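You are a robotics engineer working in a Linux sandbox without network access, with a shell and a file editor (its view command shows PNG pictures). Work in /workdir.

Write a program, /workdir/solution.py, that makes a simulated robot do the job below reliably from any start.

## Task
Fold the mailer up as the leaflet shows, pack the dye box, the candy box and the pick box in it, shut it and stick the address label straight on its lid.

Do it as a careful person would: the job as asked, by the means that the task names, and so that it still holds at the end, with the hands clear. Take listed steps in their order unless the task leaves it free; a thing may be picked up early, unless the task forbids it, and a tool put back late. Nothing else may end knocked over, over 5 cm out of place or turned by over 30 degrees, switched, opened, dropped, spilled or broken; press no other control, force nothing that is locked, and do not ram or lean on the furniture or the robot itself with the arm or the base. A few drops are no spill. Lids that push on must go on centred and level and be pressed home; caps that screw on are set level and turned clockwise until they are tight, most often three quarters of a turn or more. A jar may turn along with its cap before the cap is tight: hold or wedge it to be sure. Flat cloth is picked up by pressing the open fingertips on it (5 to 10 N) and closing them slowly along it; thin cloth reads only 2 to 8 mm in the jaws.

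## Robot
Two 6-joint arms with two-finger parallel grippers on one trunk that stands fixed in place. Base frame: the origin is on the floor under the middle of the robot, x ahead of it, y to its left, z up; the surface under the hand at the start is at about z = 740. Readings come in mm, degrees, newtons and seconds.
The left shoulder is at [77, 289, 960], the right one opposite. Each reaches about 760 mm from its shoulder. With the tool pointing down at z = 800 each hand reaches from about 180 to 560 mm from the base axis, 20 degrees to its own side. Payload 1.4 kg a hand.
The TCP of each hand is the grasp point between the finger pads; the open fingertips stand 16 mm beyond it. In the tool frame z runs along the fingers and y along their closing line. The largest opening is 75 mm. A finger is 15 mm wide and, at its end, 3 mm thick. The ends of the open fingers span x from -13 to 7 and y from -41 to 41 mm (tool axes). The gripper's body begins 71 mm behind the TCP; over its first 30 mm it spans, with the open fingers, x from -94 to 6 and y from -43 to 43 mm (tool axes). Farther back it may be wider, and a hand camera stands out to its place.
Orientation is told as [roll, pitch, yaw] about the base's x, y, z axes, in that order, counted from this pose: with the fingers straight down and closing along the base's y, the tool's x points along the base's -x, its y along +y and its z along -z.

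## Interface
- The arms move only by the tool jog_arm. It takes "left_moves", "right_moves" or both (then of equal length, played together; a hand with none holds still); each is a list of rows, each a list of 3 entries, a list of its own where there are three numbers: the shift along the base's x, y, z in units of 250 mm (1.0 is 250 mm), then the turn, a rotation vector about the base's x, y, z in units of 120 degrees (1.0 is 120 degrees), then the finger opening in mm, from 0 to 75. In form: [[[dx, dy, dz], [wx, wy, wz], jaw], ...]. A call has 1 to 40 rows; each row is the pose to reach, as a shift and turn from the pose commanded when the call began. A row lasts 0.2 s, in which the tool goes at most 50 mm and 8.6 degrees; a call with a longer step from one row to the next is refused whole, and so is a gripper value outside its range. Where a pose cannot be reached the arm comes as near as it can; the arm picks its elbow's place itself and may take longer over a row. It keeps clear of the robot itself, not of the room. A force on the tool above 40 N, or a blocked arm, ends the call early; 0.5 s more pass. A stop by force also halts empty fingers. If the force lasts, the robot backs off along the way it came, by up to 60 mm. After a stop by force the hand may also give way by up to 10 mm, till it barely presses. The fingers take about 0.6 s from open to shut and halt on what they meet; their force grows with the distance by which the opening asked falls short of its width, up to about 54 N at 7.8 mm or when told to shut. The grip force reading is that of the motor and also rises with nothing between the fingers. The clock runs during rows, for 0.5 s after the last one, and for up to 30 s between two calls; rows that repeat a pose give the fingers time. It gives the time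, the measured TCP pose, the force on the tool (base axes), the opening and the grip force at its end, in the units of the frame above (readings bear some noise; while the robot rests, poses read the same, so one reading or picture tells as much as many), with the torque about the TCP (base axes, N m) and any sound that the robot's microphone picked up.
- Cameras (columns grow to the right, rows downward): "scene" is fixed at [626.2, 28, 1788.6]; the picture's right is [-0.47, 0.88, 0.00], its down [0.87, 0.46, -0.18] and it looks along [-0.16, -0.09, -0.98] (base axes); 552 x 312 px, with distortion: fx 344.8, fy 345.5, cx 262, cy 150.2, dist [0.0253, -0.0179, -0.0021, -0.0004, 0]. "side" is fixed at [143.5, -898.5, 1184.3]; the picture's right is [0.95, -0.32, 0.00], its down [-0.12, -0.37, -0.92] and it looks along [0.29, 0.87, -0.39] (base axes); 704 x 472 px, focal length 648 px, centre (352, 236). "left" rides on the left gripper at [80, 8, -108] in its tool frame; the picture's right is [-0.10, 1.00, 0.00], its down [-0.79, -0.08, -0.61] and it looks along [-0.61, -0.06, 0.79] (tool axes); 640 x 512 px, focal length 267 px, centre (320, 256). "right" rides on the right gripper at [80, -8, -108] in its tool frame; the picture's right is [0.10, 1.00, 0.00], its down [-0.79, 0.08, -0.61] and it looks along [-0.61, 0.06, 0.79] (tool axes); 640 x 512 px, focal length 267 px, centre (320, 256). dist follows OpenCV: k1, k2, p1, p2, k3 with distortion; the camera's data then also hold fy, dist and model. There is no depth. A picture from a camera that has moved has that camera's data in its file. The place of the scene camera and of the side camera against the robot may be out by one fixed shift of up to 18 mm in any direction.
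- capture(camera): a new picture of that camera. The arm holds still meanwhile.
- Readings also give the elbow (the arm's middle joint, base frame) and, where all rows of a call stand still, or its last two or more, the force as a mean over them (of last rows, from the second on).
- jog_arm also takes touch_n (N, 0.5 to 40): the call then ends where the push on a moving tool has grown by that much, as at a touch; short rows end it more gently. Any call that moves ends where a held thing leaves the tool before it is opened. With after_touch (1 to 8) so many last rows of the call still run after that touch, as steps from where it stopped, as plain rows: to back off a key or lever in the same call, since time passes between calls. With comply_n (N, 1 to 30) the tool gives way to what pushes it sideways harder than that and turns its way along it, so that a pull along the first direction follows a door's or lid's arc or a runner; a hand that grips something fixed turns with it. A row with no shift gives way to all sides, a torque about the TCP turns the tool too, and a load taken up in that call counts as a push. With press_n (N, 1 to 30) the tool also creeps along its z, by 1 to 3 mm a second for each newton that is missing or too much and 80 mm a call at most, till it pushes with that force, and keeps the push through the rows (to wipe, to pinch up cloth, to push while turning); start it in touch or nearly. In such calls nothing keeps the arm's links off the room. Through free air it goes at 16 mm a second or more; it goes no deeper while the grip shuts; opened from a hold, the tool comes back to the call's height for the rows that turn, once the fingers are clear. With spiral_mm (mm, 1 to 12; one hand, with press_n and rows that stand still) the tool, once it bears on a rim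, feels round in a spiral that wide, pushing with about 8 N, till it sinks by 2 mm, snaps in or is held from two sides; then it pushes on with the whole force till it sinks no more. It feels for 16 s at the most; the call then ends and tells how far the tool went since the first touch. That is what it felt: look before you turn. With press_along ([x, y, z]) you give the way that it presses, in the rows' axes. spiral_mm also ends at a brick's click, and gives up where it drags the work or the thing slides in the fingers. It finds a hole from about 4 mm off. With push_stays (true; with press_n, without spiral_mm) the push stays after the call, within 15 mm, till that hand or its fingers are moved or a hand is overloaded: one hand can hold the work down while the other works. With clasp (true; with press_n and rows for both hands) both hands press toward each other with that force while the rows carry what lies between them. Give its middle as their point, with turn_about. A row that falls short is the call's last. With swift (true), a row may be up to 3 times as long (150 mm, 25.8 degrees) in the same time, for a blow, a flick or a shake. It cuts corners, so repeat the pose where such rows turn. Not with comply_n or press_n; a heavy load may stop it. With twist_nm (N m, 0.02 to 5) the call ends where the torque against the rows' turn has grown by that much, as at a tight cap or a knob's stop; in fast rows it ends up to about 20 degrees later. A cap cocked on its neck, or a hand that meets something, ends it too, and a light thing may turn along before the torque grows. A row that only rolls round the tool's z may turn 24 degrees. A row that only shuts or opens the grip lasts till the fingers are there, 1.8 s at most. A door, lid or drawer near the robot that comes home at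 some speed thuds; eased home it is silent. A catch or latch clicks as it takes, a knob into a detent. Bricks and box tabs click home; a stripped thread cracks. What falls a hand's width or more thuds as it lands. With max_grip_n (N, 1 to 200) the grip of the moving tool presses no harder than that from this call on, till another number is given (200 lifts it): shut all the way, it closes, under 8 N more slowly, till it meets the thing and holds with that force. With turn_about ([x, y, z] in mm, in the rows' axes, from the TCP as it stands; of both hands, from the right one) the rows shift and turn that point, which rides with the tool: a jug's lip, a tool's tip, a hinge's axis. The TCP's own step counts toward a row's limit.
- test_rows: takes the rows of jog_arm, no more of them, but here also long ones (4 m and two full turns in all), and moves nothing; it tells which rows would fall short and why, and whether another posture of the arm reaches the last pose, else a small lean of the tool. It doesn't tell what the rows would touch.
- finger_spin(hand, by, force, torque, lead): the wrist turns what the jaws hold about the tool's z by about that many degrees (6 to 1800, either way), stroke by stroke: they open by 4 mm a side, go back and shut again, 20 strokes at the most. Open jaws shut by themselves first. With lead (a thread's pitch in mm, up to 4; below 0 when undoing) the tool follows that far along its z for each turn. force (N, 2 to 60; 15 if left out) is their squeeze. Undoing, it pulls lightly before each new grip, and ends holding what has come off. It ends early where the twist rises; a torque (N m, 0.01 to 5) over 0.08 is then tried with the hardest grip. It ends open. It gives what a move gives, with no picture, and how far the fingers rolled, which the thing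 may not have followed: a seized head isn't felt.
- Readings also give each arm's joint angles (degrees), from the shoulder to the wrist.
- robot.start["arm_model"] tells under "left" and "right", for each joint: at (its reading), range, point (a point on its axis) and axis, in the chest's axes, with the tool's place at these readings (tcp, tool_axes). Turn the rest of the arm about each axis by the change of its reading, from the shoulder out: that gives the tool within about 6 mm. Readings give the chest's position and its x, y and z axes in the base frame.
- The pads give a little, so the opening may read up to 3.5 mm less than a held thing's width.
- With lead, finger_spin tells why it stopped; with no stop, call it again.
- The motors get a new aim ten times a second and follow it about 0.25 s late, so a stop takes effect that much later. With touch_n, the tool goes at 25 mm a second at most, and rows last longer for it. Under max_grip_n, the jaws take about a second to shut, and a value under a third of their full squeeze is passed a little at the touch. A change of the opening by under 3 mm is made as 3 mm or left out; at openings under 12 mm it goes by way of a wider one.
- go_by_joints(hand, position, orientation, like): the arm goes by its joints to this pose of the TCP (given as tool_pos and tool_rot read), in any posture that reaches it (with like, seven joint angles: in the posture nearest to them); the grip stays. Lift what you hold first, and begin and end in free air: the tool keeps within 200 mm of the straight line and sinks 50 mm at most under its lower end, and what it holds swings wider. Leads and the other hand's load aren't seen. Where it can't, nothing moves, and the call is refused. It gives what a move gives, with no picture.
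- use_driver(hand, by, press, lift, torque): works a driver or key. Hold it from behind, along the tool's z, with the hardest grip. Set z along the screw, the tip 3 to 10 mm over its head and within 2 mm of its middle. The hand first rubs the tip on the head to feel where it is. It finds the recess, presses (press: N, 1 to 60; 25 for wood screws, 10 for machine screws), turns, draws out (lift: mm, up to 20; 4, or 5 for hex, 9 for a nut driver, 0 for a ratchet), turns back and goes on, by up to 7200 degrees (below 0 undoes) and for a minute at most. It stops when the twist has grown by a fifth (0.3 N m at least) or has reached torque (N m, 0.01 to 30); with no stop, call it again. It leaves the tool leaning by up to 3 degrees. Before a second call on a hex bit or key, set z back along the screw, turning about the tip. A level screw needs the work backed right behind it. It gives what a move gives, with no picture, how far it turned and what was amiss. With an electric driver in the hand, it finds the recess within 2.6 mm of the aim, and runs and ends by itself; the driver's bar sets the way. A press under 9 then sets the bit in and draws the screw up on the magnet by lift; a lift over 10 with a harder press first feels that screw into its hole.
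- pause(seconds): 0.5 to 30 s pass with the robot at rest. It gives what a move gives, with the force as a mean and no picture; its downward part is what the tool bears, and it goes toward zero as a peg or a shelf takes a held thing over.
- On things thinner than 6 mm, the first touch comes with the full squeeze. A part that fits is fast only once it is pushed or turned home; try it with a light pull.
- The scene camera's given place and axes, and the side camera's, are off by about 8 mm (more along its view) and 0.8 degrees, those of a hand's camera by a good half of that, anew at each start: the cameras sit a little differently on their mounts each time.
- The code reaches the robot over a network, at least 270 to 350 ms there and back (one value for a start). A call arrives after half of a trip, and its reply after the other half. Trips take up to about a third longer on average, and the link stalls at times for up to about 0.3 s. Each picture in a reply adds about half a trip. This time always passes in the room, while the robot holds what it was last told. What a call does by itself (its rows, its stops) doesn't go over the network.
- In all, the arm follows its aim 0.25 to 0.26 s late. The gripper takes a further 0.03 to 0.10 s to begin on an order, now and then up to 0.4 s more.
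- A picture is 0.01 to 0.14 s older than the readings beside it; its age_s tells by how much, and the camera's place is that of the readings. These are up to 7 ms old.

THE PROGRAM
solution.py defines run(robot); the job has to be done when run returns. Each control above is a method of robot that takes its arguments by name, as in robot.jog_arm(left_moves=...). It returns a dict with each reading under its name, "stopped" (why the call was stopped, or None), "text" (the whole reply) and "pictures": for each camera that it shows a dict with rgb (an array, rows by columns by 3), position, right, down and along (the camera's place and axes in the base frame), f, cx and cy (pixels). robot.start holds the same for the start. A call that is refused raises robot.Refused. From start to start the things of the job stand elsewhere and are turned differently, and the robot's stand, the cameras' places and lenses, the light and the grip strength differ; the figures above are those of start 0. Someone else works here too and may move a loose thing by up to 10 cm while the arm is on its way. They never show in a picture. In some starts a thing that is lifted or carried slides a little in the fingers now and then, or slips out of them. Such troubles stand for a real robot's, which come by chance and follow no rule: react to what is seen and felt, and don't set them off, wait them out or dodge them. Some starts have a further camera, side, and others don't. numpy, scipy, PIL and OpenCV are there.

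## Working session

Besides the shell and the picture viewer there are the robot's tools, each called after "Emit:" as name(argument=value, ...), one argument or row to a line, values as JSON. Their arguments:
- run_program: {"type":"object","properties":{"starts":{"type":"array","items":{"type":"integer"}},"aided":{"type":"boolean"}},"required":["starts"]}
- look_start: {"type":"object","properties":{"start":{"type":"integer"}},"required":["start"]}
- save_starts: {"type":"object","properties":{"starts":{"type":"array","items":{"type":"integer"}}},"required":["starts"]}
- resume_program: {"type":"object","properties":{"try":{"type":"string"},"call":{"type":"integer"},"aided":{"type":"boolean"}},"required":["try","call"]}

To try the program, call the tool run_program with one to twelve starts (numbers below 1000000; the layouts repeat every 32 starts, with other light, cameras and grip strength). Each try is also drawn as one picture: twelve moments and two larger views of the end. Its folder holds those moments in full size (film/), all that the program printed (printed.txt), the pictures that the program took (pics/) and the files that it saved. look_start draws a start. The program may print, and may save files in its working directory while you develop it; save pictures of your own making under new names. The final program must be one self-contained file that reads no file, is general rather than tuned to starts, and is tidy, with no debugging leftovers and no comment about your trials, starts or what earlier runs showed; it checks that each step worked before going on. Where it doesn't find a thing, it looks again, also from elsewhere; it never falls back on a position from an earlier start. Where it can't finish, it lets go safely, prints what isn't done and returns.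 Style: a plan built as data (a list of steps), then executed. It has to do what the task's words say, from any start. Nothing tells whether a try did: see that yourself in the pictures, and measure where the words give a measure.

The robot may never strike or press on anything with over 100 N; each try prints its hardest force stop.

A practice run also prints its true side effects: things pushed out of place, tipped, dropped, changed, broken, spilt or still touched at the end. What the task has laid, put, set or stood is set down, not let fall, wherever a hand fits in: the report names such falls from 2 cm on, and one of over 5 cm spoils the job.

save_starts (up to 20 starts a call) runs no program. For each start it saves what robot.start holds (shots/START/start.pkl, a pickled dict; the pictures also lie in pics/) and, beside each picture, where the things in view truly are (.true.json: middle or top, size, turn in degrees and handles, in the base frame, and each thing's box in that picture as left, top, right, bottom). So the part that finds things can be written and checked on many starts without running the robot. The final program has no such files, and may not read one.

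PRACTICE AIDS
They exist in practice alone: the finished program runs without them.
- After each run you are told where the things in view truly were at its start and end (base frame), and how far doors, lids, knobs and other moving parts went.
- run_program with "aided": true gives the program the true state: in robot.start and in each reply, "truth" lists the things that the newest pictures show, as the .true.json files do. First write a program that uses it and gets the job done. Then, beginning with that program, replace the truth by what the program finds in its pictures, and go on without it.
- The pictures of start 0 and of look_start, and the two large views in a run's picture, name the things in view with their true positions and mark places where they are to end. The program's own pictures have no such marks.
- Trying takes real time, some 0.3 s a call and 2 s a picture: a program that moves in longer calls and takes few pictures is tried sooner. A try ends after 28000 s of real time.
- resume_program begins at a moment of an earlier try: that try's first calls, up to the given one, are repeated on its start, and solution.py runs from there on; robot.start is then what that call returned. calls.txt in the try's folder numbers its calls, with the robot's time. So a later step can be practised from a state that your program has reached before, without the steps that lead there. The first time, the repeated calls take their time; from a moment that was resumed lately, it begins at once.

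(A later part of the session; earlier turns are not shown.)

```bash
cd /workdir; cat src/c_mailer.py src/e_rig.py src/f_survey.py src/g_place.py
```

```text
# ---------------------------------------------------------------- the mailer

HALF = 1.4      # half the card's thickness; the hinges lie this high


def mirrored(outline):
    return [(-u, v) for u, v in outline[::-1]]


def both_halves(outline):
    return outline + mirrored(outline)


class Panel:
    """A piece of the blank, as it lies flat: its hinge, its outline and points along that outline."""

    def __init__(self, parent, hinge, axis, outline):
        self.parent, self.hinge, self.axis = parent, vec(*hinge, HALF), vec(*axis, 0)
        self.outline = vec(*[(u, v, HALF) for u, v in outline])
        points, tangents = [], []
        for start, end in zip(self.outline, np.roll(self.outline, -1, axis=0)):
            length = np.linalg.norm(end - start)
            count = max(1, int(length / 5))
            points += [start + (end - start) * (i + 0.5) / count for i in range(count)]
            tangents += [(end - start) / length] * count
        self.points, self.tangents = np.array(points), np.array(tangents)

    def contains(self, points):
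        (u0, v0, _), (u1, v1, _) = self.outline.T, np.roll(self.outline, -1, axis=0).T
        u, v = points[:, :1], points[:, 1:2]
        return (((v0 > v) != (v1 > v)) & (u < u0 + (u1 - u0) * (v - v0) / (v1 - v0 + 1e-9))).sum(axis=1) % 2 == 1


def cut_blank():
    ear = [(100, 61.5), (149.5, 61.5), (153.5, 65.5), (153.5, 110.5), (129, 124), (100, 126.5)]
    wing = [(92.5, 131.5), (104.6, 133.6), (114.7, 138.6), (124.8, 146.1), (134.9, 156.2), (152.8, 180.8),
            (152.8, 214.5), (92.5, 236.3)]
    panels = {
        "base": Panel(None, (0, 0), (1, 0), both_halves([(103.3, -59), (103.3, 59)])),
        "front wall": Panel("base", (0, -59), (-1, 0),
                            both_halves([(3, -118.6), (7.3, -121.2), (10.3, -128.5), (100, -128.5), (100, -59)])),
        "back wall": Panel("base", (0, 59), (1, 0), both_halves([(100, 59), (100, 129.2)])),
        "lid": Panel("back wall", (0, 129.2), (1, 0), both_halves([(92.5, 129.2), (92.5, 243.6)])),
        "tuck flap": Panel("lid", (0, 243.6), (1, 0),
                           both_halves([(88.7, 243.6), (88.7, 287), (86, 296), (79, 303.5), (70, 306.6)])),
    }
    for side, sign in (("right", 1), ("left", -1)):
        for name, parent, hinge, outline in (
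                ("outer wall", "base", 103.3, [(103.3, -59.2), (173.3, -59.2), (173.3, 59.2), (103.3, 59.2)]),
                ("wall top", side + " outer wall", 173.3, [(173.3, -56), (180.1, -55.7), (180.1, 55.7), (173.3, 56)]),
                ("inner wall", side + " wall top", 180.1, [(180.1, -55.7), (247.3, -53), (247.3, 53), (180.1, 55.7)]),
                ("back ear", "back wall", 100, ear),
                ("front ear", "front wall", 100, [(u, -v) for u, v in ear[::-1]]),
                ("lid wing", "lid", 92.5, wing)):
            outline = outline if sign > 0 else mirrored(outline)
            panels[f"{side} {name}"] = Panel(parent, (sign * hinge, 0), (0, -sign), outline)
    return panels


PANELS = cut_blank()


class Mailer(Frame):
    """The mailer: the place of its base's middle and the angle of each crease (0 flat, 90 folded)."""

    def __init__(self, x=0.0, y=0.0, yaw=-90.0):
        super().__init__(x, y, yaw)
        self.angles = dict.fromkeys(PANELS, 0.0)

    def changed(self, place=None, **angles):
        other = Mailer(*(place if place is not None else (self.x, self.y, self.yaw)))
        other.angles = {**self.angles, **angles}
        return other

    def poses(self):
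        """Turn and shift of each panel, from the flat blank to the base frame."""
        poses = {"base": (self.axes, self.origin)}
        for name, panel in PANELS.items():
            if panel.parent:
                turn, shift = poses[panel.parent]
                folded = turn @ rotation(panel.axis * self.angles[name])
                poses[name] = folded, shift + (turn - folded) @ panel.hinge
        return poses

    def polygons(self):
        return [PANELS[name].outline @ turn.T + shift for name, (turn, shift) in self.poses().items()]

    def surface(self):
        """Points on the edges and the faces of the panels."""
        return dense([(polygon - polygon.mean(axis=0)) * size + polygon.mean(axis=0) for polygon in self.polygons() for size in (1, 0.4)], 40)

    def first_hit(self, eye, points):
        """Where the rays from the eye first meet card: 1 is at the points, infinite is nowhere."""
        first = np.full(len(points), np.inf)
        for name, (turn, shift) in self.poses().items():
            start, rays = (eye - shift) @ turn, (points - eye) @ turn
            share = (HALF - start[2]) / (rays[:, 2] + 1e-9)
            hit = (share > 0) & (share < first) & PANELS[name].contains(start + share[:, None] * rays)
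            first[hit] = share[hit]
        return first

    def rim(self, eye, names):
        """Points on the panels' outlines, on the face that the eye sees, and the way out across the line of sight.

        Returns each point's panel, its place on the flat blank, its place in the room and that way.
        """
        poses, parts = self.poses(), []
        for name in names:
            panel, (turn, shift) = PANELS[name], poses[name]
            face = np.sign((eye - shift) @ turn[:, 2] - HALF)
            flat = panel.points + (0, 0, HALF * face)
            placed = flat @ turn.T + shift
            out = np.cross(panel.tangents @ turn.T, eye - placed) * face
            parts.append((np.full(len(flat), name), flat, placed, out / np.linalg.norm(out, axis=1, keepdims=True)))
        return [np.concatenate(column) for column in zip(*parts)]


def with_children(names):
    """The panels that move with these creases."""
    found = []
    for name, panel in PANELS.items():
        if name in names or panel.parent in found:
            found.append(name)
    return found


# ---------------------------------------------------------------- the robot and its cameras

REST = Spot((340, 0, 200))                  # in HOME
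HOME = Frame(330, 0)
CAMERA = vec(0, -80, 124)                   # from the fingertips of an unturned hand
SIGHT = vec(0, 0.24, -0.97)                 # through the middle of what the gripper leaves open


def arm_solids(hand):
    """The hand and its arm as convex sets of points."""
    position, axes, joints = hand.true_pose()
    ball = np.vstack([np.eye(3), -np.eye(3), corners((-1, 1), (-1, 1), (-1, 1)) / math.sqrt(3)])
    links = [np.vstack([joints[i] + ball * radius, joints[i + 1] + ball * radius]) for i, radius in ((1, 65), (2, 55), (3, 50))]
    return [part @ axes.T + position for part in gripper_parts(hand.opening)], links


def find_fingertips(views):
    """The pixels of the two open fingertips: the dark wedges that stay the same in all of a hand's pictures."""
    brightest = np.max([view.rgb[190:270, 200:440, 0] for view in views], axis=0).astype(np.float32)
    fine = cv2.resize(brightest, None, fx=4, fy=4, interpolation=cv2.INTER_CUBIC)
    dark = fine < (np.percentile(fine, 3) + np.median(fine[:40])) / 2
    tips = []
    for first in (0, 480):
        blobs, _ = ndimage.label(dark[:, first:first + 480])
        rows, columns = np.nonzero(blobs == np.bincount(blobs[-1], minlength=2)[1:].argmax() + 1)
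        if len(rows) < 2000 or rows.min() == 0:
            return None
        tips.append((first + columns[rows < rows.min() + 6].mean(), rows.min()))
    return (vec(*tips) - 1.5) / 4 + (200, 190)


def looking_at(target, turn, distance):
    """The spot from which the hand's camera has the target in plain view."""
    return Spot(vec(*target) - turn @ (SIGHT * distance + CAMERA), turn)


class Rig:
    """The robot: its two hands, its latest readings and its cameras."""

    def __init__(self, robot, mailer):
        self.robot, self.last, self.mailer, self.clutter = robot, robot.start, mailer, np.zeros((0, 3))
        self.left, self.right = self.hands = Hand(self, "left", mailer), Hand(self, "right", mailer)

    def obstacles(self, hand):
        """Points on what a hand may run into: the mailer, the other hand and what stands on the table."""
        gripper, links = arm_solids(hand.other)
        return np.vstack([self.mailer.surface(), *gripper, dense(gripper[-3:], 40), links[-1], self.clutter])

    def call(self, control, **arguments):
        try:
            reply = getattr(self.robot, control)(**arguments)
        except self.robot.Refused as refusal:
            raise Trouble(f"{control} was refused: {refusal}") from refusal
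        self.last = reply if "left_tool_pos" in reply else self.last
        return reply

    def shoot(self, hand=None):
        """A picture from a hand's camera or the scene camera, with the robot itself left out."""
        name = hand.name if hand else "scene"
        view = View(self.call("capture", camera=name)["pictures"][name])
        if hand:
            view.side, view.wood, view.angles, view.given = hand.side, hand.wood, hand.angles(), copy.copy(view)
            view.position, view.axes = hand.calibration.camera_pose(view)
        for each in self.hands:
            gripper, links = arm_solids(each)
            if each is hand:
                view.hide(gripper[:-1], 14)
            else:
                view.hide(gripper + links, 10)
        return view

    def calibrate(self, views, blank):
        """Finds how the arms truly stand, and the blank's place, from the hands' pictures of the flat blank."""
        shots = {1: [], -1: []}
        for view in views:
            fitted, information, count = align(view, blank)
            if count > 90:
                covariance = 1.6 * np.linalg.inv(information + 1e-4 * np.eye(6)) + np.diag([0.6] * 3 + [0.08] * 3) ** 2
                shots[view.side].append((view, fitted, np.linalg.cholesky(np.linalg.inv(covariance)).T))
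        if min(map(len, shots.values())) < 4:
            raise Trouble("the hands' cameras do not see enough of the blank")
        tips = {side: find_fingertips([view for view in views if view.side == side]) for side in shots}

        def misfit(values):
            errors, turn = [], rz(values[38])
            for side, own in zip(shots, values[:36].reshape(2, 18)):
                arm = Calibration(side, Calibration.USUAL + own * Calibration.SPREAD)
                if tips[side] is not None:
                    errors.append((arm.fingertip_pixels(shots[side][0][0]) - tips[side]).ravel() / 0.6)
                for view, fitted, weight in shots[side]:
                    position, axes = arm.camera_pose(view)
                    position = blank.origin + turn.T @ (position - blank.origin - vec(*values[36:38], 0))
                    errors.append(weight @ np.r_[position - fitted.position, rotation_vector(turn.T @ axes @ fitted.axes.T)])
            return np.concatenate(errors)

        values, prior = np.zeros(39), np.diag([1.0] * 36 + [0.0] * 3)
        for scale in (100, 6, 2, 2):
            errors = misfit(values)
            slopes = np.array([(misfit(values + step) - errors) / 0.01 for step in np.eye(39) * 0.01]).T
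            weighted = slopes.T / np.sqrt(1 + (errors / scale) ** 2)
            values -= np.linalg.solve(weighted @ slopes + prior, weighted @ errors + prior @ values)
        for hand, own in zip(self.hands, values[:36].reshape(2, 18)):
            hand.calibration = Calibration(hand.side, Calibration.USUAL + own * Calibration.SPREAD)
            for view in views:
                if view.side == hand.side:
                    view.position, view.axes = hand.calibration.camera_pose(view)
        blank.put(Frame(blank.x + values[36], blank.y + values[37], blank.yaw + values[38]))


# ---------------------------------------------------------------- the job's state, and looking

TOUR = ((-30, 10, 15, 310), (0, 0, 30, 290), (0, 0, 0, 240), (0, 30, 0, 290), (45, 15, 5, 350), (60, 0, 25, 300),
        (90, 0, 0, 240), (90, 45, 0, 290), (125, 22, 12, 320))      # yaw, lean out, lean back, distance
OVERVIEWS = (((300, 240, 0), 28), ((330, -20, 0), 0))               # target in HOME, lean back
ABOVE = Spot((60, 30, 150), rx(8))
OVER_FRONT = Spot((140, 5, 170), ry(20) @ rz(90))
BEFORE = Spot((60, -110, 170), rx(30))
BESIDE = Spot((230, 20, 230), ry(50) @ rz(90))


def facing(hand, place):
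    """A frame at a place whose v axis points away from the hand's shoulder."""
    return Frame(place.x, place.y, math.degrees(math.atan2(place.y - 300 * hand.side, place.x - 60)) - 90)


class Job:
    """The robot and all that it knows of the table."""

    def __init__(self, robot):
        self.mailer = Mailer()
        self.rig = Rig(robot, self.mailer)
        self.boxes, self.packed, self.label, self.table = {}, [], None, None

    def picture(self, hand, spot, frame=None):
        """A picture from a spot, or from a safer one near it."""
        obstacles = self.rig.obstacles(hand)
        with hand.working_in(frame or self.mailer):
            shift = min(corners((0, 30, 60), (0, -30, 30, 60), (0, -20, 30)),
                        key=lambda shift: hand.risk(hand.pose(spot.shifted(*shift)), spot.jaw, obstacles) + np.abs(shift).sum() / 2)
            hand.travel(spot.shifted(*shift), rest=2)
        return self.rig.shoot(hand)

    def picture_of(self, hand, place, height, distance):
        """A picture of something on the table, from as steeply above as the hand gets."""
        frame = Frame(place.x, place.y, np.clip(facing(hand, place).yaw, -130, -50))
        spot = max((looking_at((0, 0, height), rx(back), distance).opened(75) for back in (-10, 0, 12, 24, 36, 48)),
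                   key=lambda spot: min(hand.leeway([spot], frame), 12) + spot.turn[2, 2])
        return self.picture(hand, spot, frame)

    def look(self, hand, spot, spans=None, frame=None):
        """Finds the mailer's place anew, and the angles of the creases in spans (least and most for each)."""
        views = [self.picture(hand, spot, frame)]
        for attempt in range(3):
            seen, share = locate(views, self.mailer, spans or {}, far=attempt > 0)
            if share > 0.4:
                self.mailer.put(seen)
                self.mailer.angles = seen.angles
                return
            if attempt:
                views = [self.picture(hand, spot.shifted(30, -20, 60), frame)]
        raise Trouble("the mailer is not to be found")

    def angle(self, crease):
        return self.mailer.angles[crease]


def rest(hand, jaw=None):
    """Takes the hand up and out to its own side."""
    with hand.working_in(HOME):
        spot = REST.opened(hand.jaw if jaw is None else jaw)
        if np.linalg.norm(hand.spot().tip - spot.tip) > 15 or spot.jaw != hand.jaw:
            hand.travel(spot)


def survey(job):
    """Finds the blank, calibrates the arms on it from all round, and finds the other things."""
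    rig, views = job.rig, []
    for hand in rig.hands:
        rest(hand, 75)
        views += [job.picture(hand, looking_at(target, rx(back), 370).opened(75), HOME) for target, back in OVERVIEWS]
        rest(hand)
    middle = find_blank(views + [rig.shoot()])[0].to_base((0, 50, 0))
    centre = Frame(np.clip(middle[0], 370, 470), np.clip(middle[1], -120, 60))
    for hand in rig.hands:
        spots = [looking_at((50, 0, 0), rx(back) @ ry(out) @ rz(yaw), distance).opened(75) for yaw, out, back, distance in TOUR]
        views += [job.picture(hand, spot, centre) for spot in spots if hand.leeway([spot], centre) > 1]
        rest(hand)
    blank, score = find_blank(views)
    if score < 0.5:
        raise Trouble("the blank is not to be found")
    rig.calibrate(views, blank)
    job.mailer.put(blank)
    for hand in rig.hands:
        own = [view for view in views if view.side == hand.side]
        hand.wood = wood_colour(own, blank)
        for view in own:
            view.wood = hand.wood
    chart = Chart((TRUNK - 20, 850), (blank.y - 480, blank.y + 480))
    job.boxes, job.label = {name: find_box(views, name, chart) for name in BOXES}, find_label(views, chart)
    if job.label is None or None in job.boxes.values():
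        raise Trouble("the boxes and the label are not all to be found")
    job.table = Table(views, blank, job.boxes, job.label)
    rig.clutter = job.table.clutter()


# ---------------------------------------------------------------- choosing places

LOCAL = Frame(0, 0, 0)
SLAB = vec(174, TABLE + 120)    # the arms keep off the robot's foot up to this edge: x and z


def clearance(beside, above):
    """The least distance from a block, of points that are so far beside it and above it; negative within it."""
    return (np.hypot(np.maximum(beside, 0), np.maximum(above, 0)) + np.minimum(np.maximum(beside, above), 0)).min()


class Demand:
    """What some work asks of a place: that the hands reach its spots, and room for them and for what they work on."""

    def __init__(self, job, spots, body, foot, avoid=None, obstacles=None):
        self.table, self.body, self.obstacles = job.table, body, obstacles
        self.avoid = avoid or job.table.clear_of([box_outline(*box) for box in job.boxes.items()])
        self.poses = [(hand.side, *hand.pose(spot, LOCAL)) for hand, spot in spots]
        hands = np.vstack([np.vstack(gripper_parts(spot.jaw)) @ axes.T + position - LOCAL.origin
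                           for (_, spot), (_, position, axes) in zip(spots, self.poses)])
        self.hands = hands[hands[:, 2] < max(150, hands[:, 2].min() + 1)]
        self.low = np.vstack([points[points[:, 2] < BOX_HEIGHT + 20] for points in (body, hands)])
        self.foot = np.vstack([foot, hands[hands[:, 2] < 6]])

    def margins(self, place):
        """How much there is to spare, in degrees of the joints' ranges or in units of 4 mm."""
        axes, shift, table = place.axes, vec(place.x, place.y, 0), self.table
        reach = min(leeway(side, axes @ position + shift, axes @ turn) for side, position, turn in self.poses)
        body, hands, low, foot = map(place.to_base, (self.body, self.hands, self.low, self.foot))
        lengths = (clearance(table.room(hands), self.hands[:, 2] - CLUTTER), table.room(body).min() + 8,
                   clearance(self.avoid(low), self.low[:, 2] - BOX_HEIGHT) + 8, table.inset(foot).min() + 8,
                   table.inset(body).min() + 110, clearance(*(hands[:, ::2] - SLAB).T))
        if self.obstacles is not None:
            lengths += (min(gap(self.obstacles, axes @ position + shift, axes @ turn, 70) for _, position, turn in self.poses),)
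        return np.r_[reach, vec(*lengths) / 4]

    def cost(self, place):
        margins = self.margins(place)
        return float((np.maximum(0, 8 - margins) ** 2 + 40 * np.maximum(0, 2 - margins)).sum())


def mailer_demand(job, spots, mailer=None, avoid=None):
    body = dense((mailer or job.mailer).changed((0, 0, 0)).polygons()) - LOCAL.origin
    return Demand(job, spots, body[body[:, 2] < CLUTTER + 10], rectangle(200, 90, shift=14), avoid)


def best_station(job, demand, near):
    """The best place for the mailer, facing the robot and not needlessly far from a given one."""
    def score(values):
        place = Frame(*values)
        return -demand.cost(place) - (place.distance(near) / 60) ** 2 - ((place.yaw + 90) / 8) ** 2

    grid = corners(job.table.front + np.arange(50, 300, 25), range(-150, 151, 30), range(-126, -53, 12))
    return Frame(*climb(score, max(grid, key=score), (12, 15, 6))[0])


def blend(keys, step=15):
    """Places along a way through these (x, y, yaw), about so many mm or a third as many degrees apart."""
    legs = [np.linspace(a, b, 2 + int(np.abs((b - a) * (1, 1, 3)).max() / step))[1:] for a, b in zip(keys, keys[1:])]
    return np.vstack(legs)


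def route(job, goal):
    """A way for the flat blank to a place, turning about its middle where there is most room."""
    middle, mailer = vec(0, 63, 0), job.mailer
    outline = (dense([panel.outline for panel in PANELS.values()], 25) - middle) @ (1, 1j, 0)
    start, end = mailer.to_base(middle)[:2], goal.to_base(middle)[:2]
    short = wrap(goal.yaw - mailer.yaw)

    def cost(way):
        points = (way[:, :2] @ (1, 1j))[:, None] + np.exp(1j * np.radians(way[:, 2:])) * outline
        points = np.dstack([points.real, points.imag])
        tight = np.maximum(0, 25 - job.table.room(points).min(axis=1))
        overhang = np.maximum(0, -20 - job.table.inset(points).min(axis=1))
        return tight.max() ** 2 + (tight ** 2).sum() / 20 + overhang.max() ** 2 / 100 + 3 * len(way)

    vias = [(start + end) / 2, *(end + corners(range(-120, 41, 20), range(-150, 151, 30)))]
    ways = [blend([vec(*start, mailer.yaw), vec(*via, mailer.yaw + share * turn),
                   vec(*via, mailer.yaw + (1 - share) * turn), vec(*end, mailer.yaw + turn)])
            for turn in (short, short - math.copysign(360, short)) if abs(turn) < 230 for via in vias for share in (0, 0.25, 0.5)]
    return [Frame(*(way[:2] - (rz(way[2]) @ middle)[:2]), wrap(way[2])) for way in min(ways, key=cost)]


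def carry(job, hand, spot, way):
    """Takes the mailer along a way by the hold that the hand has on it."""
    if way:
        goals = [hand.command(spot.shifted(z=3), place) for place in [job.mailer] + way]
        job.mailer.put(way[-1])
        hand.follow(goals + [hand.command(spot)], speed=80, spin=25, rest=1)


def way_to_station(job, spots):
    """The way to a better place for the work at these spots; empty if the present one will do."""
    demand, mailer = mailer_demand(job, spots), job.mailer
    goal = best_station(job, demand, mailer)
    if demand.cost(mailer) < demand.cost(goal) + 6:
        return []
    return [Frame(*values) for values in blend([vec(mailer.x, mailer.y, mailer.yaw), vec(goal.x, goal.y, goal.yaw)], 30)]
```

```bash
cd /workdir; cat src/h_fold.py src/i_fold.py
```

```text
# ---------------------------------------------------------------- folding: poses

@dataclass
class Leaf:
    """A panel that lies flat, as a hand takes it."""
    crease: str
    hinge: tuple
    out: tuple          # from the hinge to the free edge
    length: float
    turn: np.ndarray    # the hand's, with a finger on each side of the panel
    gap: float          # how far behind the hinge the one finger stands
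    squeeze: float
    press: float
    shove: float = 3.6  # the arm's push toward the hinge

    def folded(self, angle):
        return rotation(np.cross((*self.out, 0), (0, 0, 1)) * angle)

    def astride(self, angle, jaw, behind, height=2.8, press=0, grip=None, shoving=True):
        """One finger on the card behind the hinge, and the hand turned up about it by an angle."""
        out = vec(*self.out, 0)
        push = -out * self.shove * shoving * press / self.press - (0, 0, press)
        finger = -int(np.sign(out @ self.turn[:, 0]))
        return Spot(vec(*self.hinge, height) - out * behind, self.folded(angle) @ self.turn, jaw, push, finger, grip).raised()

    def pinched(self, angle, radius, jaw=0):
        """The fingers on both faces of the panel as it stands at an angle."""
        tip = vec(*self.hinge, HALF) + self.folded(angle) @ (*self.out, 0) * radius
        return Spot(tip, self.folded(angle - 90) @ self.turn, jaw)

    def strokes(self):
        return [self.astride(angle, 75, self.gap) for angle in (0, 44)]


def back_ear(hand, sign=1, flip=0, lean=25):
    name = hand.name if sign > 0 else hand.other.name
    return Leaf(f"{name} back ear", (100 * sign, 92), (sign, 0), 53.5, rx(lean) @ rz(flip), 9, 5.5, 18)


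def inner_wall(hand):
    return Leaf(f"{hand.name} inner wall", (180.1, 0), (1, 0), 67.2, rx(10), 4.5, 7, 18)


def front_wall(u=50, lean=10):
    return Leaf("front wall", (u, -59), (0, -1), 69.5, ry(lean) @ rz(90), 2, 11, 14, 9)


BACK_WALL_UP, TIPPED_UP = 83, 64
ON_BASE = Spot((70, 0, 2), ry(12), 20).pressing(12)
ON_SIDE = Spot((150, 10, 2), ry(10), 20).pressing(10)
ON_FLAT_FRONT = Spot((30, -76, 2), rx(15) @ ry(22) @ rz(90)).raised().pressing(18)
ON_WALL = Spot((100, -15, 48), rx(25))
ON_FRONT = Spot((68, -59.5, 45), ry(30) @ rz(90))


def ear_push(angle, radius=40, force=0):
    """Shut fingers against the outer face of a back ear."""
    normal = polar(angle + 90)
    u, z = vec(100, HALF + 2) + radius * polar(angle) - 3 * normal
    return Spot((u, 92, z), rx(20) @ ry(np.interp(angle, (60, 150), (25, 8))), push=(force * normal[0], 0, force * normal[1]))


def front_ear_hold(angle, jaw=0, yaw=None):
    """The fingers from above on a front ear, once the front wall stands."""
    turn = rx(4) @ rz((angle if yaw is None else yaw) - 90)
    return Spot(vec(100, -59, HALF) + rx(4) @ (*(34 * polar(angle)), 42), turn, jaw)


def back_ear_hold(wall, lean, ear=90, jaw=0):
    """The fingers on a standing back ear, with the back wall at an angle."""
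    tip = vec(0, 59, HALF) + rx(wall) @ (100 + 37 * polar(ear)[0], 26, 37 * polar(ear)[1])
    return Spot(tip, rx(wall) @ ry(90 - ear) @ rx(lean), jaw).backed(-8)


def tipped_up(angle, ear=90, jaw=0):
    """The same hold, with the blank tipped up about the front wall's hinge."""
    hold, hinge = back_ear_hold(-angle / 6, 4, ear, jaw), vec(0, -59, HALF)
    return replace(hold, tip=hinge + rx(angle) @ (hold.tip - hinge), turn=rx(angle) @ hold.turn)


def at_side(u, z, lean, jaw, back, finger=-1, push=(0, 0, 0)):
    return Spot((u, -20, z), rx(back) @ ry(lean), jaw, push, finger)


def on_roll(outer, inner, radius, lean, jaw, force=0, back=27):
    """The inner finger against the inner wall, with the outer wall at one angle and the inner one folded on by another."""
    normal = polar(outer + inner - 90)
    top = vec(103.3, HALF) + 70 * polar(outer) + 6.8 * polar(outer + max(inner / 4, min(90, inner - 42)))
    u, z = top + radius * polar(outer + inner) + HALF * normal
    return at_side(u, z, lean, jaw, back, push=(-force * normal[0], 0, -force * normal[1]))


ROLL_START = [at_side(265, 80, 30, 0, 10), at_side(270, 28, 42, 0, 10), at_side(265, 10, 42, 0, 10)]
ROLL_UP = [at_side(236, 10, 42, 0, 10), on_roll(12, 20, 45, 42, 0, back=10), on_roll(30, 30, 40, 42, 0, 3, 14),
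           on_roll(60, 36, 30, 42, 30, 5, 22), on_roll(86, 42, 24, 42, 60, 6)]
ROLL_IN = [on_roll(90, 65, 27, 38, 56, 8), on_roll(90, 95, 32, 30, 48, 8), on_roll(90, 120, 38, 16, 45, 7),
           on_roll(90, 145, 46, 4, 37, 6)]
ROLL_HOME = [at_side(82, 24, -3, 25, 27, push=(3, 0, 0)), at_side(90, 28, -2, 15, 24, push=(2, 0, 0)),
             at_side(100, 32, 0, 0, 22, 0)]


def raising_grips(job, count):
    """The hands take turns at the back ears to raise the back wall: each grip's hand, first and last angle, and lean."""
    angles = np.linspace(0, BACK_WALL_UP, count + 1)
    return [(job.rig.hands[(count - 1 - i) % 2], first, last, 37 - last) for i, (first, last) in enumerate(zip(angles, angles[1:]))]


def done_by(hand, spots, hold=None):
    return [(hand, spot) for spot in spots] + ([(hand.other, hold)] if hold else [])


def side_work(job):
    hand = job.rig.right
    spots = back_ear(hand, lean=30).strokes() + inner_wall(hand).strokes() + [ear_push(35, 62), ear_push(158), ON_BASE]
    return done_by(hand, spots) + done_by(hand.other, spots)


def tipping_work(hand):
    return done_by(hand, [tipped_up(0), tipped_up(TIPPED_UP)], ON_FLAT_FRONT)


def front_stroke_work(hand):
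    return done_by(hand, [front_wall().astride(angle, 75, 6) for angle in (0, 40)], ON_SIDE)


def front_wall_work(hand):
    return done_by(hand, [front_wall(20, 35).pinched(angle, 34) for angle in (66, 100, 148)])


def raising_work(job, count):
    return [(hand, back_ear_hold(wall, lean)) for hand, *walls, lean in raising_grips(job, count) for wall in walls]


def ear_work(job):
    spots = [front_ear_hold(angle) for angle in (14, 90, 158)] + [ON_SIDE]
    return done_by(job.rig.left, spots) + done_by(job.rig.right, spots) + raising_work(job, 4)


def roll_work(hand):
    hold = ON_WALL if hand.side > 0 else back_ear_hold(BACK_WALL_UP, 37 - BACK_WALL_UP)
    return done_by(hand, ROLL_START + ROLL_UP + ROLL_IN + ROLL_HOME, hold)


# ---------------------------------------------------------------- folding: skills

def stroke(hand, leaf, angle, top, tilt):
    """Creases a panel upward: one finger holds the card down behind the hinge, the other turns the free edge up."""
    flat, span = angle < 6, leaf.length * polar(angle)[0]
    behind = leaf.gap if flat else min(9, 75 - span)
    wide, tilt, grip = min(75, span + behind + 7), tilt if flat else 1.5, leaf.length - 15 if flat else 0
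    astride = leaf.astride(-tilt, wide, behind if flat else wide - span - 7, 9)
    hand.travel(astride.shifted(z=70))
    hand.go(astride.shifted(z=12))
    miss = hand.miss(astride)

    def landed(jaw, height, grip=None, shoving=False):
        spot = leaf.astride(-tilt, jaw, behind, height, leaf.press, grip, shoving).shifted(*miss)
        return spot.centred() if flat else spot

    if not flat:
        hand.go(landed(wide, 9).pressing(0), speed=30, rest=1)
    height = 1.8 + hand.settle(landed(wide, 1.8))
    hand.go(landed(span + behind, height, grip, not flat), rest=8, max_grip_n=leaf.squeeze * (1.6 if angle > 22 else 1))
    caught = angle > 22 or hand.opening > span - 8
    if caught:
        hand.go(*[leaf.astride(turned, hand.opening, behind, height, leaf.press, grip, turned > 0 or not flat)
                  for turned in np.r_[np.linspace(-tilt, 5, 8), 12:top:7, top]], spin=25, rest=1)
    if not caught or flat or not 1 < hand.opening < 0.6 * leaf.length:
        turned, jaw = top if caught else -tilt, hand.opening
        eased = leaf.astride(turned, jaw, behind, height + 1, 0, grip)
        hand.go(eased, eased, leaf.astride(turned, min(75, jaw + 12), behind, height + 2), rest=2, max_grip_n=leaf.squeeze)
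        hand.go(leaf.astride(0.6 * turned, 75, behind, 35), leaf.astride(0, 75, behind, 90), max_grip_n=200)
        return
    hand.go(leaf.astride(0, 3, HALF, height + 1, 8, 0), rest=4, max_grip_n=200)
    hand.go(*[leaf.astride(turned, 3, HALF, height + 1 + turned / 30, 0.6 * leaf.press, 0) for turned in np.linspace(0, 25, 9)],
            spin=20, rest=3)
    hand.go(*[leaf.astride(turned, 3, HALF, height + 2, 2, 0) for turned in np.linspace(25, -10, 5)])
    hand.go(leaf.astride(-10, 24, 10, height + 5), rest=3)
    hand.go(leaf.astride(-5, 24, -5, height + 90))


def look_at_leaf(job, hand, leaf):
    """Measures a panel's crease from above and in front, however the mailer is turned."""
    target = job.mailer.to_base(hand.mirror @ vec(*leaf.hinge, 0))
    spot = OVER_FRONT.shifted(-50, 64) if leaf.crease == "front wall" else ABOVE.shifted(-100, -92)
    job.look(hand, spot, {leaf.crease: (-2, 100)}, Frame(*target[:2]))
    return job.angle(leaf.crease)


def raise_leaf(job, hand, leaf, goal, top=44):
    """Strokes a panel up till it stays at an angle."""
    for tilt in (2.2, 3.4, 1.2, 4.6, 2.8, 0.4, 5.4, 1.8, 4.0, 2.4):
        if look_at_leaf(job, hand, leaf) >= goal:
            return
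        try:
            stroke(hand, leaf, job.angle(leaf.crease), top, tilt)
        except Trouble as trouble:
            print(f"While stroking the {leaf.crease}: {trouble}")
            hand.grip(75, max_grip_n=200)
            hand.go(leaf.astride(0, 75, 0, 10), leaf.astride(0, 75, 0, 90), speed=80)
    raise Trouble(f"the {leaf.crease} does not come up")


def take_leaf(job, hand, leaf, radius, angle):
    """Pinches a panel that stands up, with the fingers at an angle near its own."""
    around = leaf.pinched(angle, radius, 40 if angle > 55 else 30)
    hand.travel(around.backed(55), rest=1)
    hand.go(around, speed=80, rest=1)
    try:
        hand.pinch(leaf.pinched(angle, radius))
    except Trouble:
        hand.leave(30)
        raise


def best_handle(job, way):
    """The hand and the back ear by which the blank gets farthest along a way, and how far that is."""
    def progress(choice):
        hand, leaf = choice
        angle = job.angle(leaf.crease)
        hold = leaf.pinched(max(angle, 50), 30)
        start = hand.leeway([hold, hold.backed(55)] + (leaf.strokes() if angle < 42 else []))
        leeways = np.array([start] + [hand.leeway([hold], place) for place in way])
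        count = int(np.argmax(np.append(leeways, -1) < 4)) - 1
        return count * (1 if angle < 42 else 2) + min(leeways[:count + 1].min(initial=60), 15) / 20, count

    choices = [(hand, back_ear(hand, sign, flip, lean)) for hand in job.rig.hands
               for sign in (1, -1) for lean in (25, -25, 12, -12, 0, 32, -32) for flip in (0, 180)]
    best = max(choices, key=progress)
    return *best, progress(best)[1]


def bring_blank(job, spots, slack=6):
    """Slides the blank, by a back ear, to a place for the work at these spots."""
    demand = mailer_demand(job, spots)
    goal = best_station(job, demand, job.mailer)
    for _ in range(8):
        if demand.cost(job.mailer) < demand.cost(goal) + slack:
            return
        way = route(job, goal)
        hand, leaf, count = best_handle(job, way)
        if count < 1:
            raise Trouble("no ear of the blank is within reach")
        rest(hand.other)
        if look_at_leaf(job, hand, leaf) < 42:
            raise_leaf(job, hand, leaf, 45)
            continue
        angle = job.angle(leaf.crease) + 3
        take_leaf(job, hand, leaf, 30, angle)
        carry(job, hand, leaf.pinched(angle, 30), way[:count])
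        hand.leave(22, 60)
        look_at_leaf(job, hand, leaf)
        slack = max(slack, 25)
    raise Trouble("the blank does not come to its place")


@contextmanager
def held_down(hand, spot):
    """The hand presses the card on the table meanwhile."""
    hand.travel(spot.pressing(0).shifted(z=90))
    hand.go(spot.pressing(0).shifted(z=14), rest=1)
    hand.settle(spot)
    yield
    hand.go(spot.pressing(0).shifted(z=90))
    rest(hand)


def lay_out(job):
    """Clears the boxes out of the way and brings the blank to where both hands can work on it."""
    work = side_work(job) + tipping_work(job.rig.right) + front_stroke_work(job.rig.right)
    park_boxes(job, work_area(job, work))
    bring_blank(job, work)


def fold_back_ear(job, hand):
    leaf = back_ear(hand)
    if hand.leeway(leaf.strokes()) < 8:
        leaf = back_ear(hand, lean=31)
    rest(hand.other)
    raise_leaf(job, hand, leaf, 44)
    if job.angle(leaf.crease) > 82:
        return
    with held_down(hand.other, ON_BASE):
        for _ in range(3):
            if look_at_leaf(job, hand, leaf) > 82:
                break
            hand.go(ear_push(35, 62).shifted(z=70), ear_push(35, 62))
            hand.go(*[ear_push(angle, force=max(0, angle - 70) / 13) for angle in np.linspace(50, 158, 9)], speed=50, rest=8)
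            hand.go(*[ear_push(angle) for angle in (130, 100, 75)], ear_push(65, 70), ear_push(70, 120), speed=90)
    if look_at_leaf(job, hand, leaf) < 78:
        raise Trouble(f"the {leaf.crease} does not stay up")


def crease_inner_wall(job, hand):
    """Lifts the inner wall's edge a little, so that a finger gets under it later."""
    rest(hand.other)
    raise_leaf(job, hand, inner_wall(hand), 14)


def take_back_ear(hand, hold):
    """Pinches a standing back ear at a spot."""
    around = hold.opened(30)
    hand.travel(around.backed(80))
    hand.go(around.backed(40))
    hand.go(around, speed=80, rest=1)
    hand.pinch(hold)


def crease_front_wall(job):
    """One hand presses the front wall on the table while the other tips the rest of the blank up by a back ear."""
    hand = min(job.rig.hands, key=lambda each: mailer_demand(job, tipping_work(each)).cost(job.mailer))
    crease = f"{hand.name} back ear"
    rest(hand.other)
    job.look(hand, ABOVE.shifted(20), {crease: (65, 105)})
    ear = job.angle(crease)
    take_back_ear(hand, tipped_up(0, ear))
    with held_down(hand.other, ON_FLAT_FRONT):
        hand.go(*[tipped_up(angle, ear) for angle in np.linspace(0, TIPPED_UP, 14)], speed=60, spin=25, rest=12)
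        hand.go(*[tipped_up(angle, ear) for angle in np.linspace(TIPPED_UP, 30, 7)], speed=80)
    hand.go(*[tipped_up(angle, ear) for angle in np.linspace(30, 0, 7)], speed=80, rest=1)
    hand.leave()
    if look_at_leaf(job, hand, front_wall()) < 10:
        raise Trouble("the front wall stays flat")


def fold_front_wall(job):
    """Strokes the front wall up, then bends it well beyond upright so that it stays standing."""
    def cost(hand):
        demand = mailer_demand(job, front_wall_work(hand))
        return demand.cost(best_station(job, demand, job.mailer)) + mailer_demand(job, front_stroke_work(hand)).cost(job.mailer)

    hand = min(job.rig.hands[::-1], key=cost)
    rest(hand.other)
    if job.angle("front wall") < 48:
        if min(each.leeway([spot]) for each, spot in front_stroke_work(hand)) < 0:
            bring_blank(job, front_stroke_work(hand))
            rest(hand.other)
        look_at_leaf(job, hand, front_wall())
        rest(hand)
        with held_down(hand.other, ON_SIDE):
            raise_leaf(job, hand, front_wall(), 48, top=40)
    leaf = front_wall(20, 35)
    for _ in range(3):
        angle = look_at_leaf(job, hand, leaf)
        if angle > 80:
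            return
        angle = max(angle, min(angle + 9, 80))
        take_leaf(job, hand, leaf, 34, angle)
        carry(job, hand, leaf.pinched(angle, 34), way_to_station(job, front_wall_work(hand)))
        hand.swing([leaf.pinched(turned, 34) for turned in np.linspace(angle, 148, 9)], 14, rest=6, push_stays=True)
        job.rig.call("pause", seconds=30)
        hand.swing([leaf.pinched(turned, 34) for turned in np.linspace(148, 85, 6)], 8)
        job.mailer.angles[leaf.crease] = 85
        hand.nudge((0, 0, 12), speed=50, rest=1)
        hand.anchor()
        carry(job, hand, leaf.pinched(85, 34), way_to_station(job, ear_work(job)))
        hand.leave()
    raise Trouble("the front wall does not stay up")


def fold_front_ear(job, hand):
    crease = f"{hand.name} front ear"
    spans = {"front wall": (70, 100), crease: (-35, 110)}
    rest(hand)
    with held_down(hand.other, ON_SIDE):
        for _ in range(4):
            job.look(hand, OVER_FRONT, spans)
            angle = job.angle(crease)
            if angle > 80:
                return
            start = max(angle, 14)
            around = front_ear_hold(angle, 56, start)
            hand.go(around.shifted(z=80), around, rest=1)
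            hand.go(front_ear_hold(start, 10), speed=20)
            hand.pinch(front_ear_hold(start))
            hand.go(*[front_ear_hold(turned) for turned in np.linspace(start, 158, 12)], rest=10)
            hand.go(*[front_ear_hold(turned) for turned in np.linspace(158, 87, 6)])
            hand.grip(24)
            hand.go(front_ear_hold(87, 24).shifted(z=80))
            job.mailer.angles[crease] = 87
    raise Trouble(f"the {crease} does not stay folded")


def raise_back_wall(job):
    """Swings the back wall up by its ears. The left hand keeps it up."""
    count = 2 if min(hand.leeway([spot]) for hand, spot in raising_work(job, 2)) > 3 else 4
    rest(job.rig.left)
    rest(job.rig.right)
    for hand, first, last, lean in raising_grips(job, count):
        crease = f"{hand.name} back ear"
        job.look(hand, ABOVE.shifted(20, -first, first / 2), {"back wall": (first - 15, first + 10), crease: (65, 105)})
        first, ear = job.angle("back wall"), job.angle(crease)
        take_back_ear(hand, back_ear_hold(first, lean, ear))
        if hand.other.opening < 10 and first > 10:
            hand.other.leave(distance=70)
            rest(hand.other)
        walls = np.linspace(first, last, 8)
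        hand.swing([back_ear_hold(wall, lean, np.interp(wall - first, (0, 20), (ear, 90))) for wall in walls],
                   8 if last < 50 else 14, rest=5, push_stays=True)
        job.mailer.angles.update({"back wall": last, crease: 90})
    job.look(job.rig.right, BEFORE, {"back wall": (60, 100)})
    if job.angle("back wall") < 78:
        raise Trouble("the back wall does not come up")


def slide_by_ear(job):
    """The left hand, which holds the back wall up, slides the mailer to where the right wall can be rolled."""
    hand, way = job.rig.left, way_to_station(job, roll_work(job.rig.right))
    if way:
        rest(hand.other)
        hold = hand.spot()
        hand.swing([hold] * (1 + len(way)), 6, [job.mailer] + way, rest=2, push_stays=True)
        job.mailer.put(way[-1])


def roll(hand):
    """Rolls a side wall over the two ears and presses it home. Tells whether it clicked."""
    hand.travel(ROLL_START[0])
    hand.go(ROLL_START[1])
    hand.go(ROLL_START[-1], speed=60, rest=2)
    hand.go(*ROLL_UP, speed=50, rest=1)
    heard = hand.go(*ROLL_IN, speed=30, rest=1)
    for spot in ROLL_HOME[:-1]:
        heard += hand.go(spot, speed=20, rest=2)
    heard += hand.go(ROLL_HOME[-1], speed=20, rest=6, max_grip_n=12)
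    for _ in range(2):
        if "click" not in heard:
            heard += hand.grip(0, rest=6, press_n=24, press_along=DOWN, push_stays=True)
    return "click" in heard


def roll_wall(job, hand, hold):
    """Rolls a side wall, again if need be, while the other hand keeps its hold on the mailer."""
    outer, top, inner = (f"{hand.name} {part}" for part in ("outer wall", "wall top", "inner wall"))
    spans = {}
    for _ in range(3):
        hold()
        job.look(hand, BEFORE.shifted(70), spans)
        try:
            clicked = roll(hand)
        except Trouble as trouble:
            print(f"While rolling the {hand.name} wall: {trouble}")
            clicked = False
        hand.leave(36, 70)
        if clicked:
            job.mailer.angles.update({outer: 90, top: 85, inner: 95, "front wall": 90, "back wall": 90,
                                      f"{hand.name} back ear": 90, f"{hand.name} front ear": 90})
            return
        job.mailer.angles.update({outer: 60, top: 20, inner: 40})
        spans = {outer: (0, 95), top: (0, 90), inner: (0, 100)}
    raise Trouble(f"the {hand.name} wall does not click home")


def take_wall(hand, spot, back):
    """Takes hold of a standing wall from above."""
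    hand.travel(spot.opened(34).backed(back))
    hand.go(spot.opened(34).backed(42), rest=1)
    hand.go(spot.opened(34), speed=80, rest=1)
    hand.pinch(spot)
    hand.go(spot.pressing(8), rest=1)


def release_wall(hand):
    hand.grip(30)
    hand.nudge(-60 * hand.aim[1][:, 2], speed=100)
    rest(hand)


def fold_right_wall(job):
    left, right = job.rig.hands
    slide_by_ear(job)
    roll_wall(job, right, lambda: left.grip(0, rest=6, press_n=12, press_along=DOWN, push_stays=True))


def fold_left_wall(job):
    left, right = job.rig.hands
    job.look(right, BEFORE)
    take_wall(right, ON_WALL, 85)
    if left.opening < 10:
        left.grip(20)
        left.anchor()
        left.nudge((0, 0, 70), speed=60)
    rest(left)
    carry(job, right, ON_WALL, way_to_station(job, roll_work(left)))
    roll_wall(job, left, lambda: right.go(ON_WALL.pressing(8), rest=1))
    rest(left)
    carry(job, right, ON_WALL, way_to_station(job, closing_work(job)))
    release_wall(right)
```

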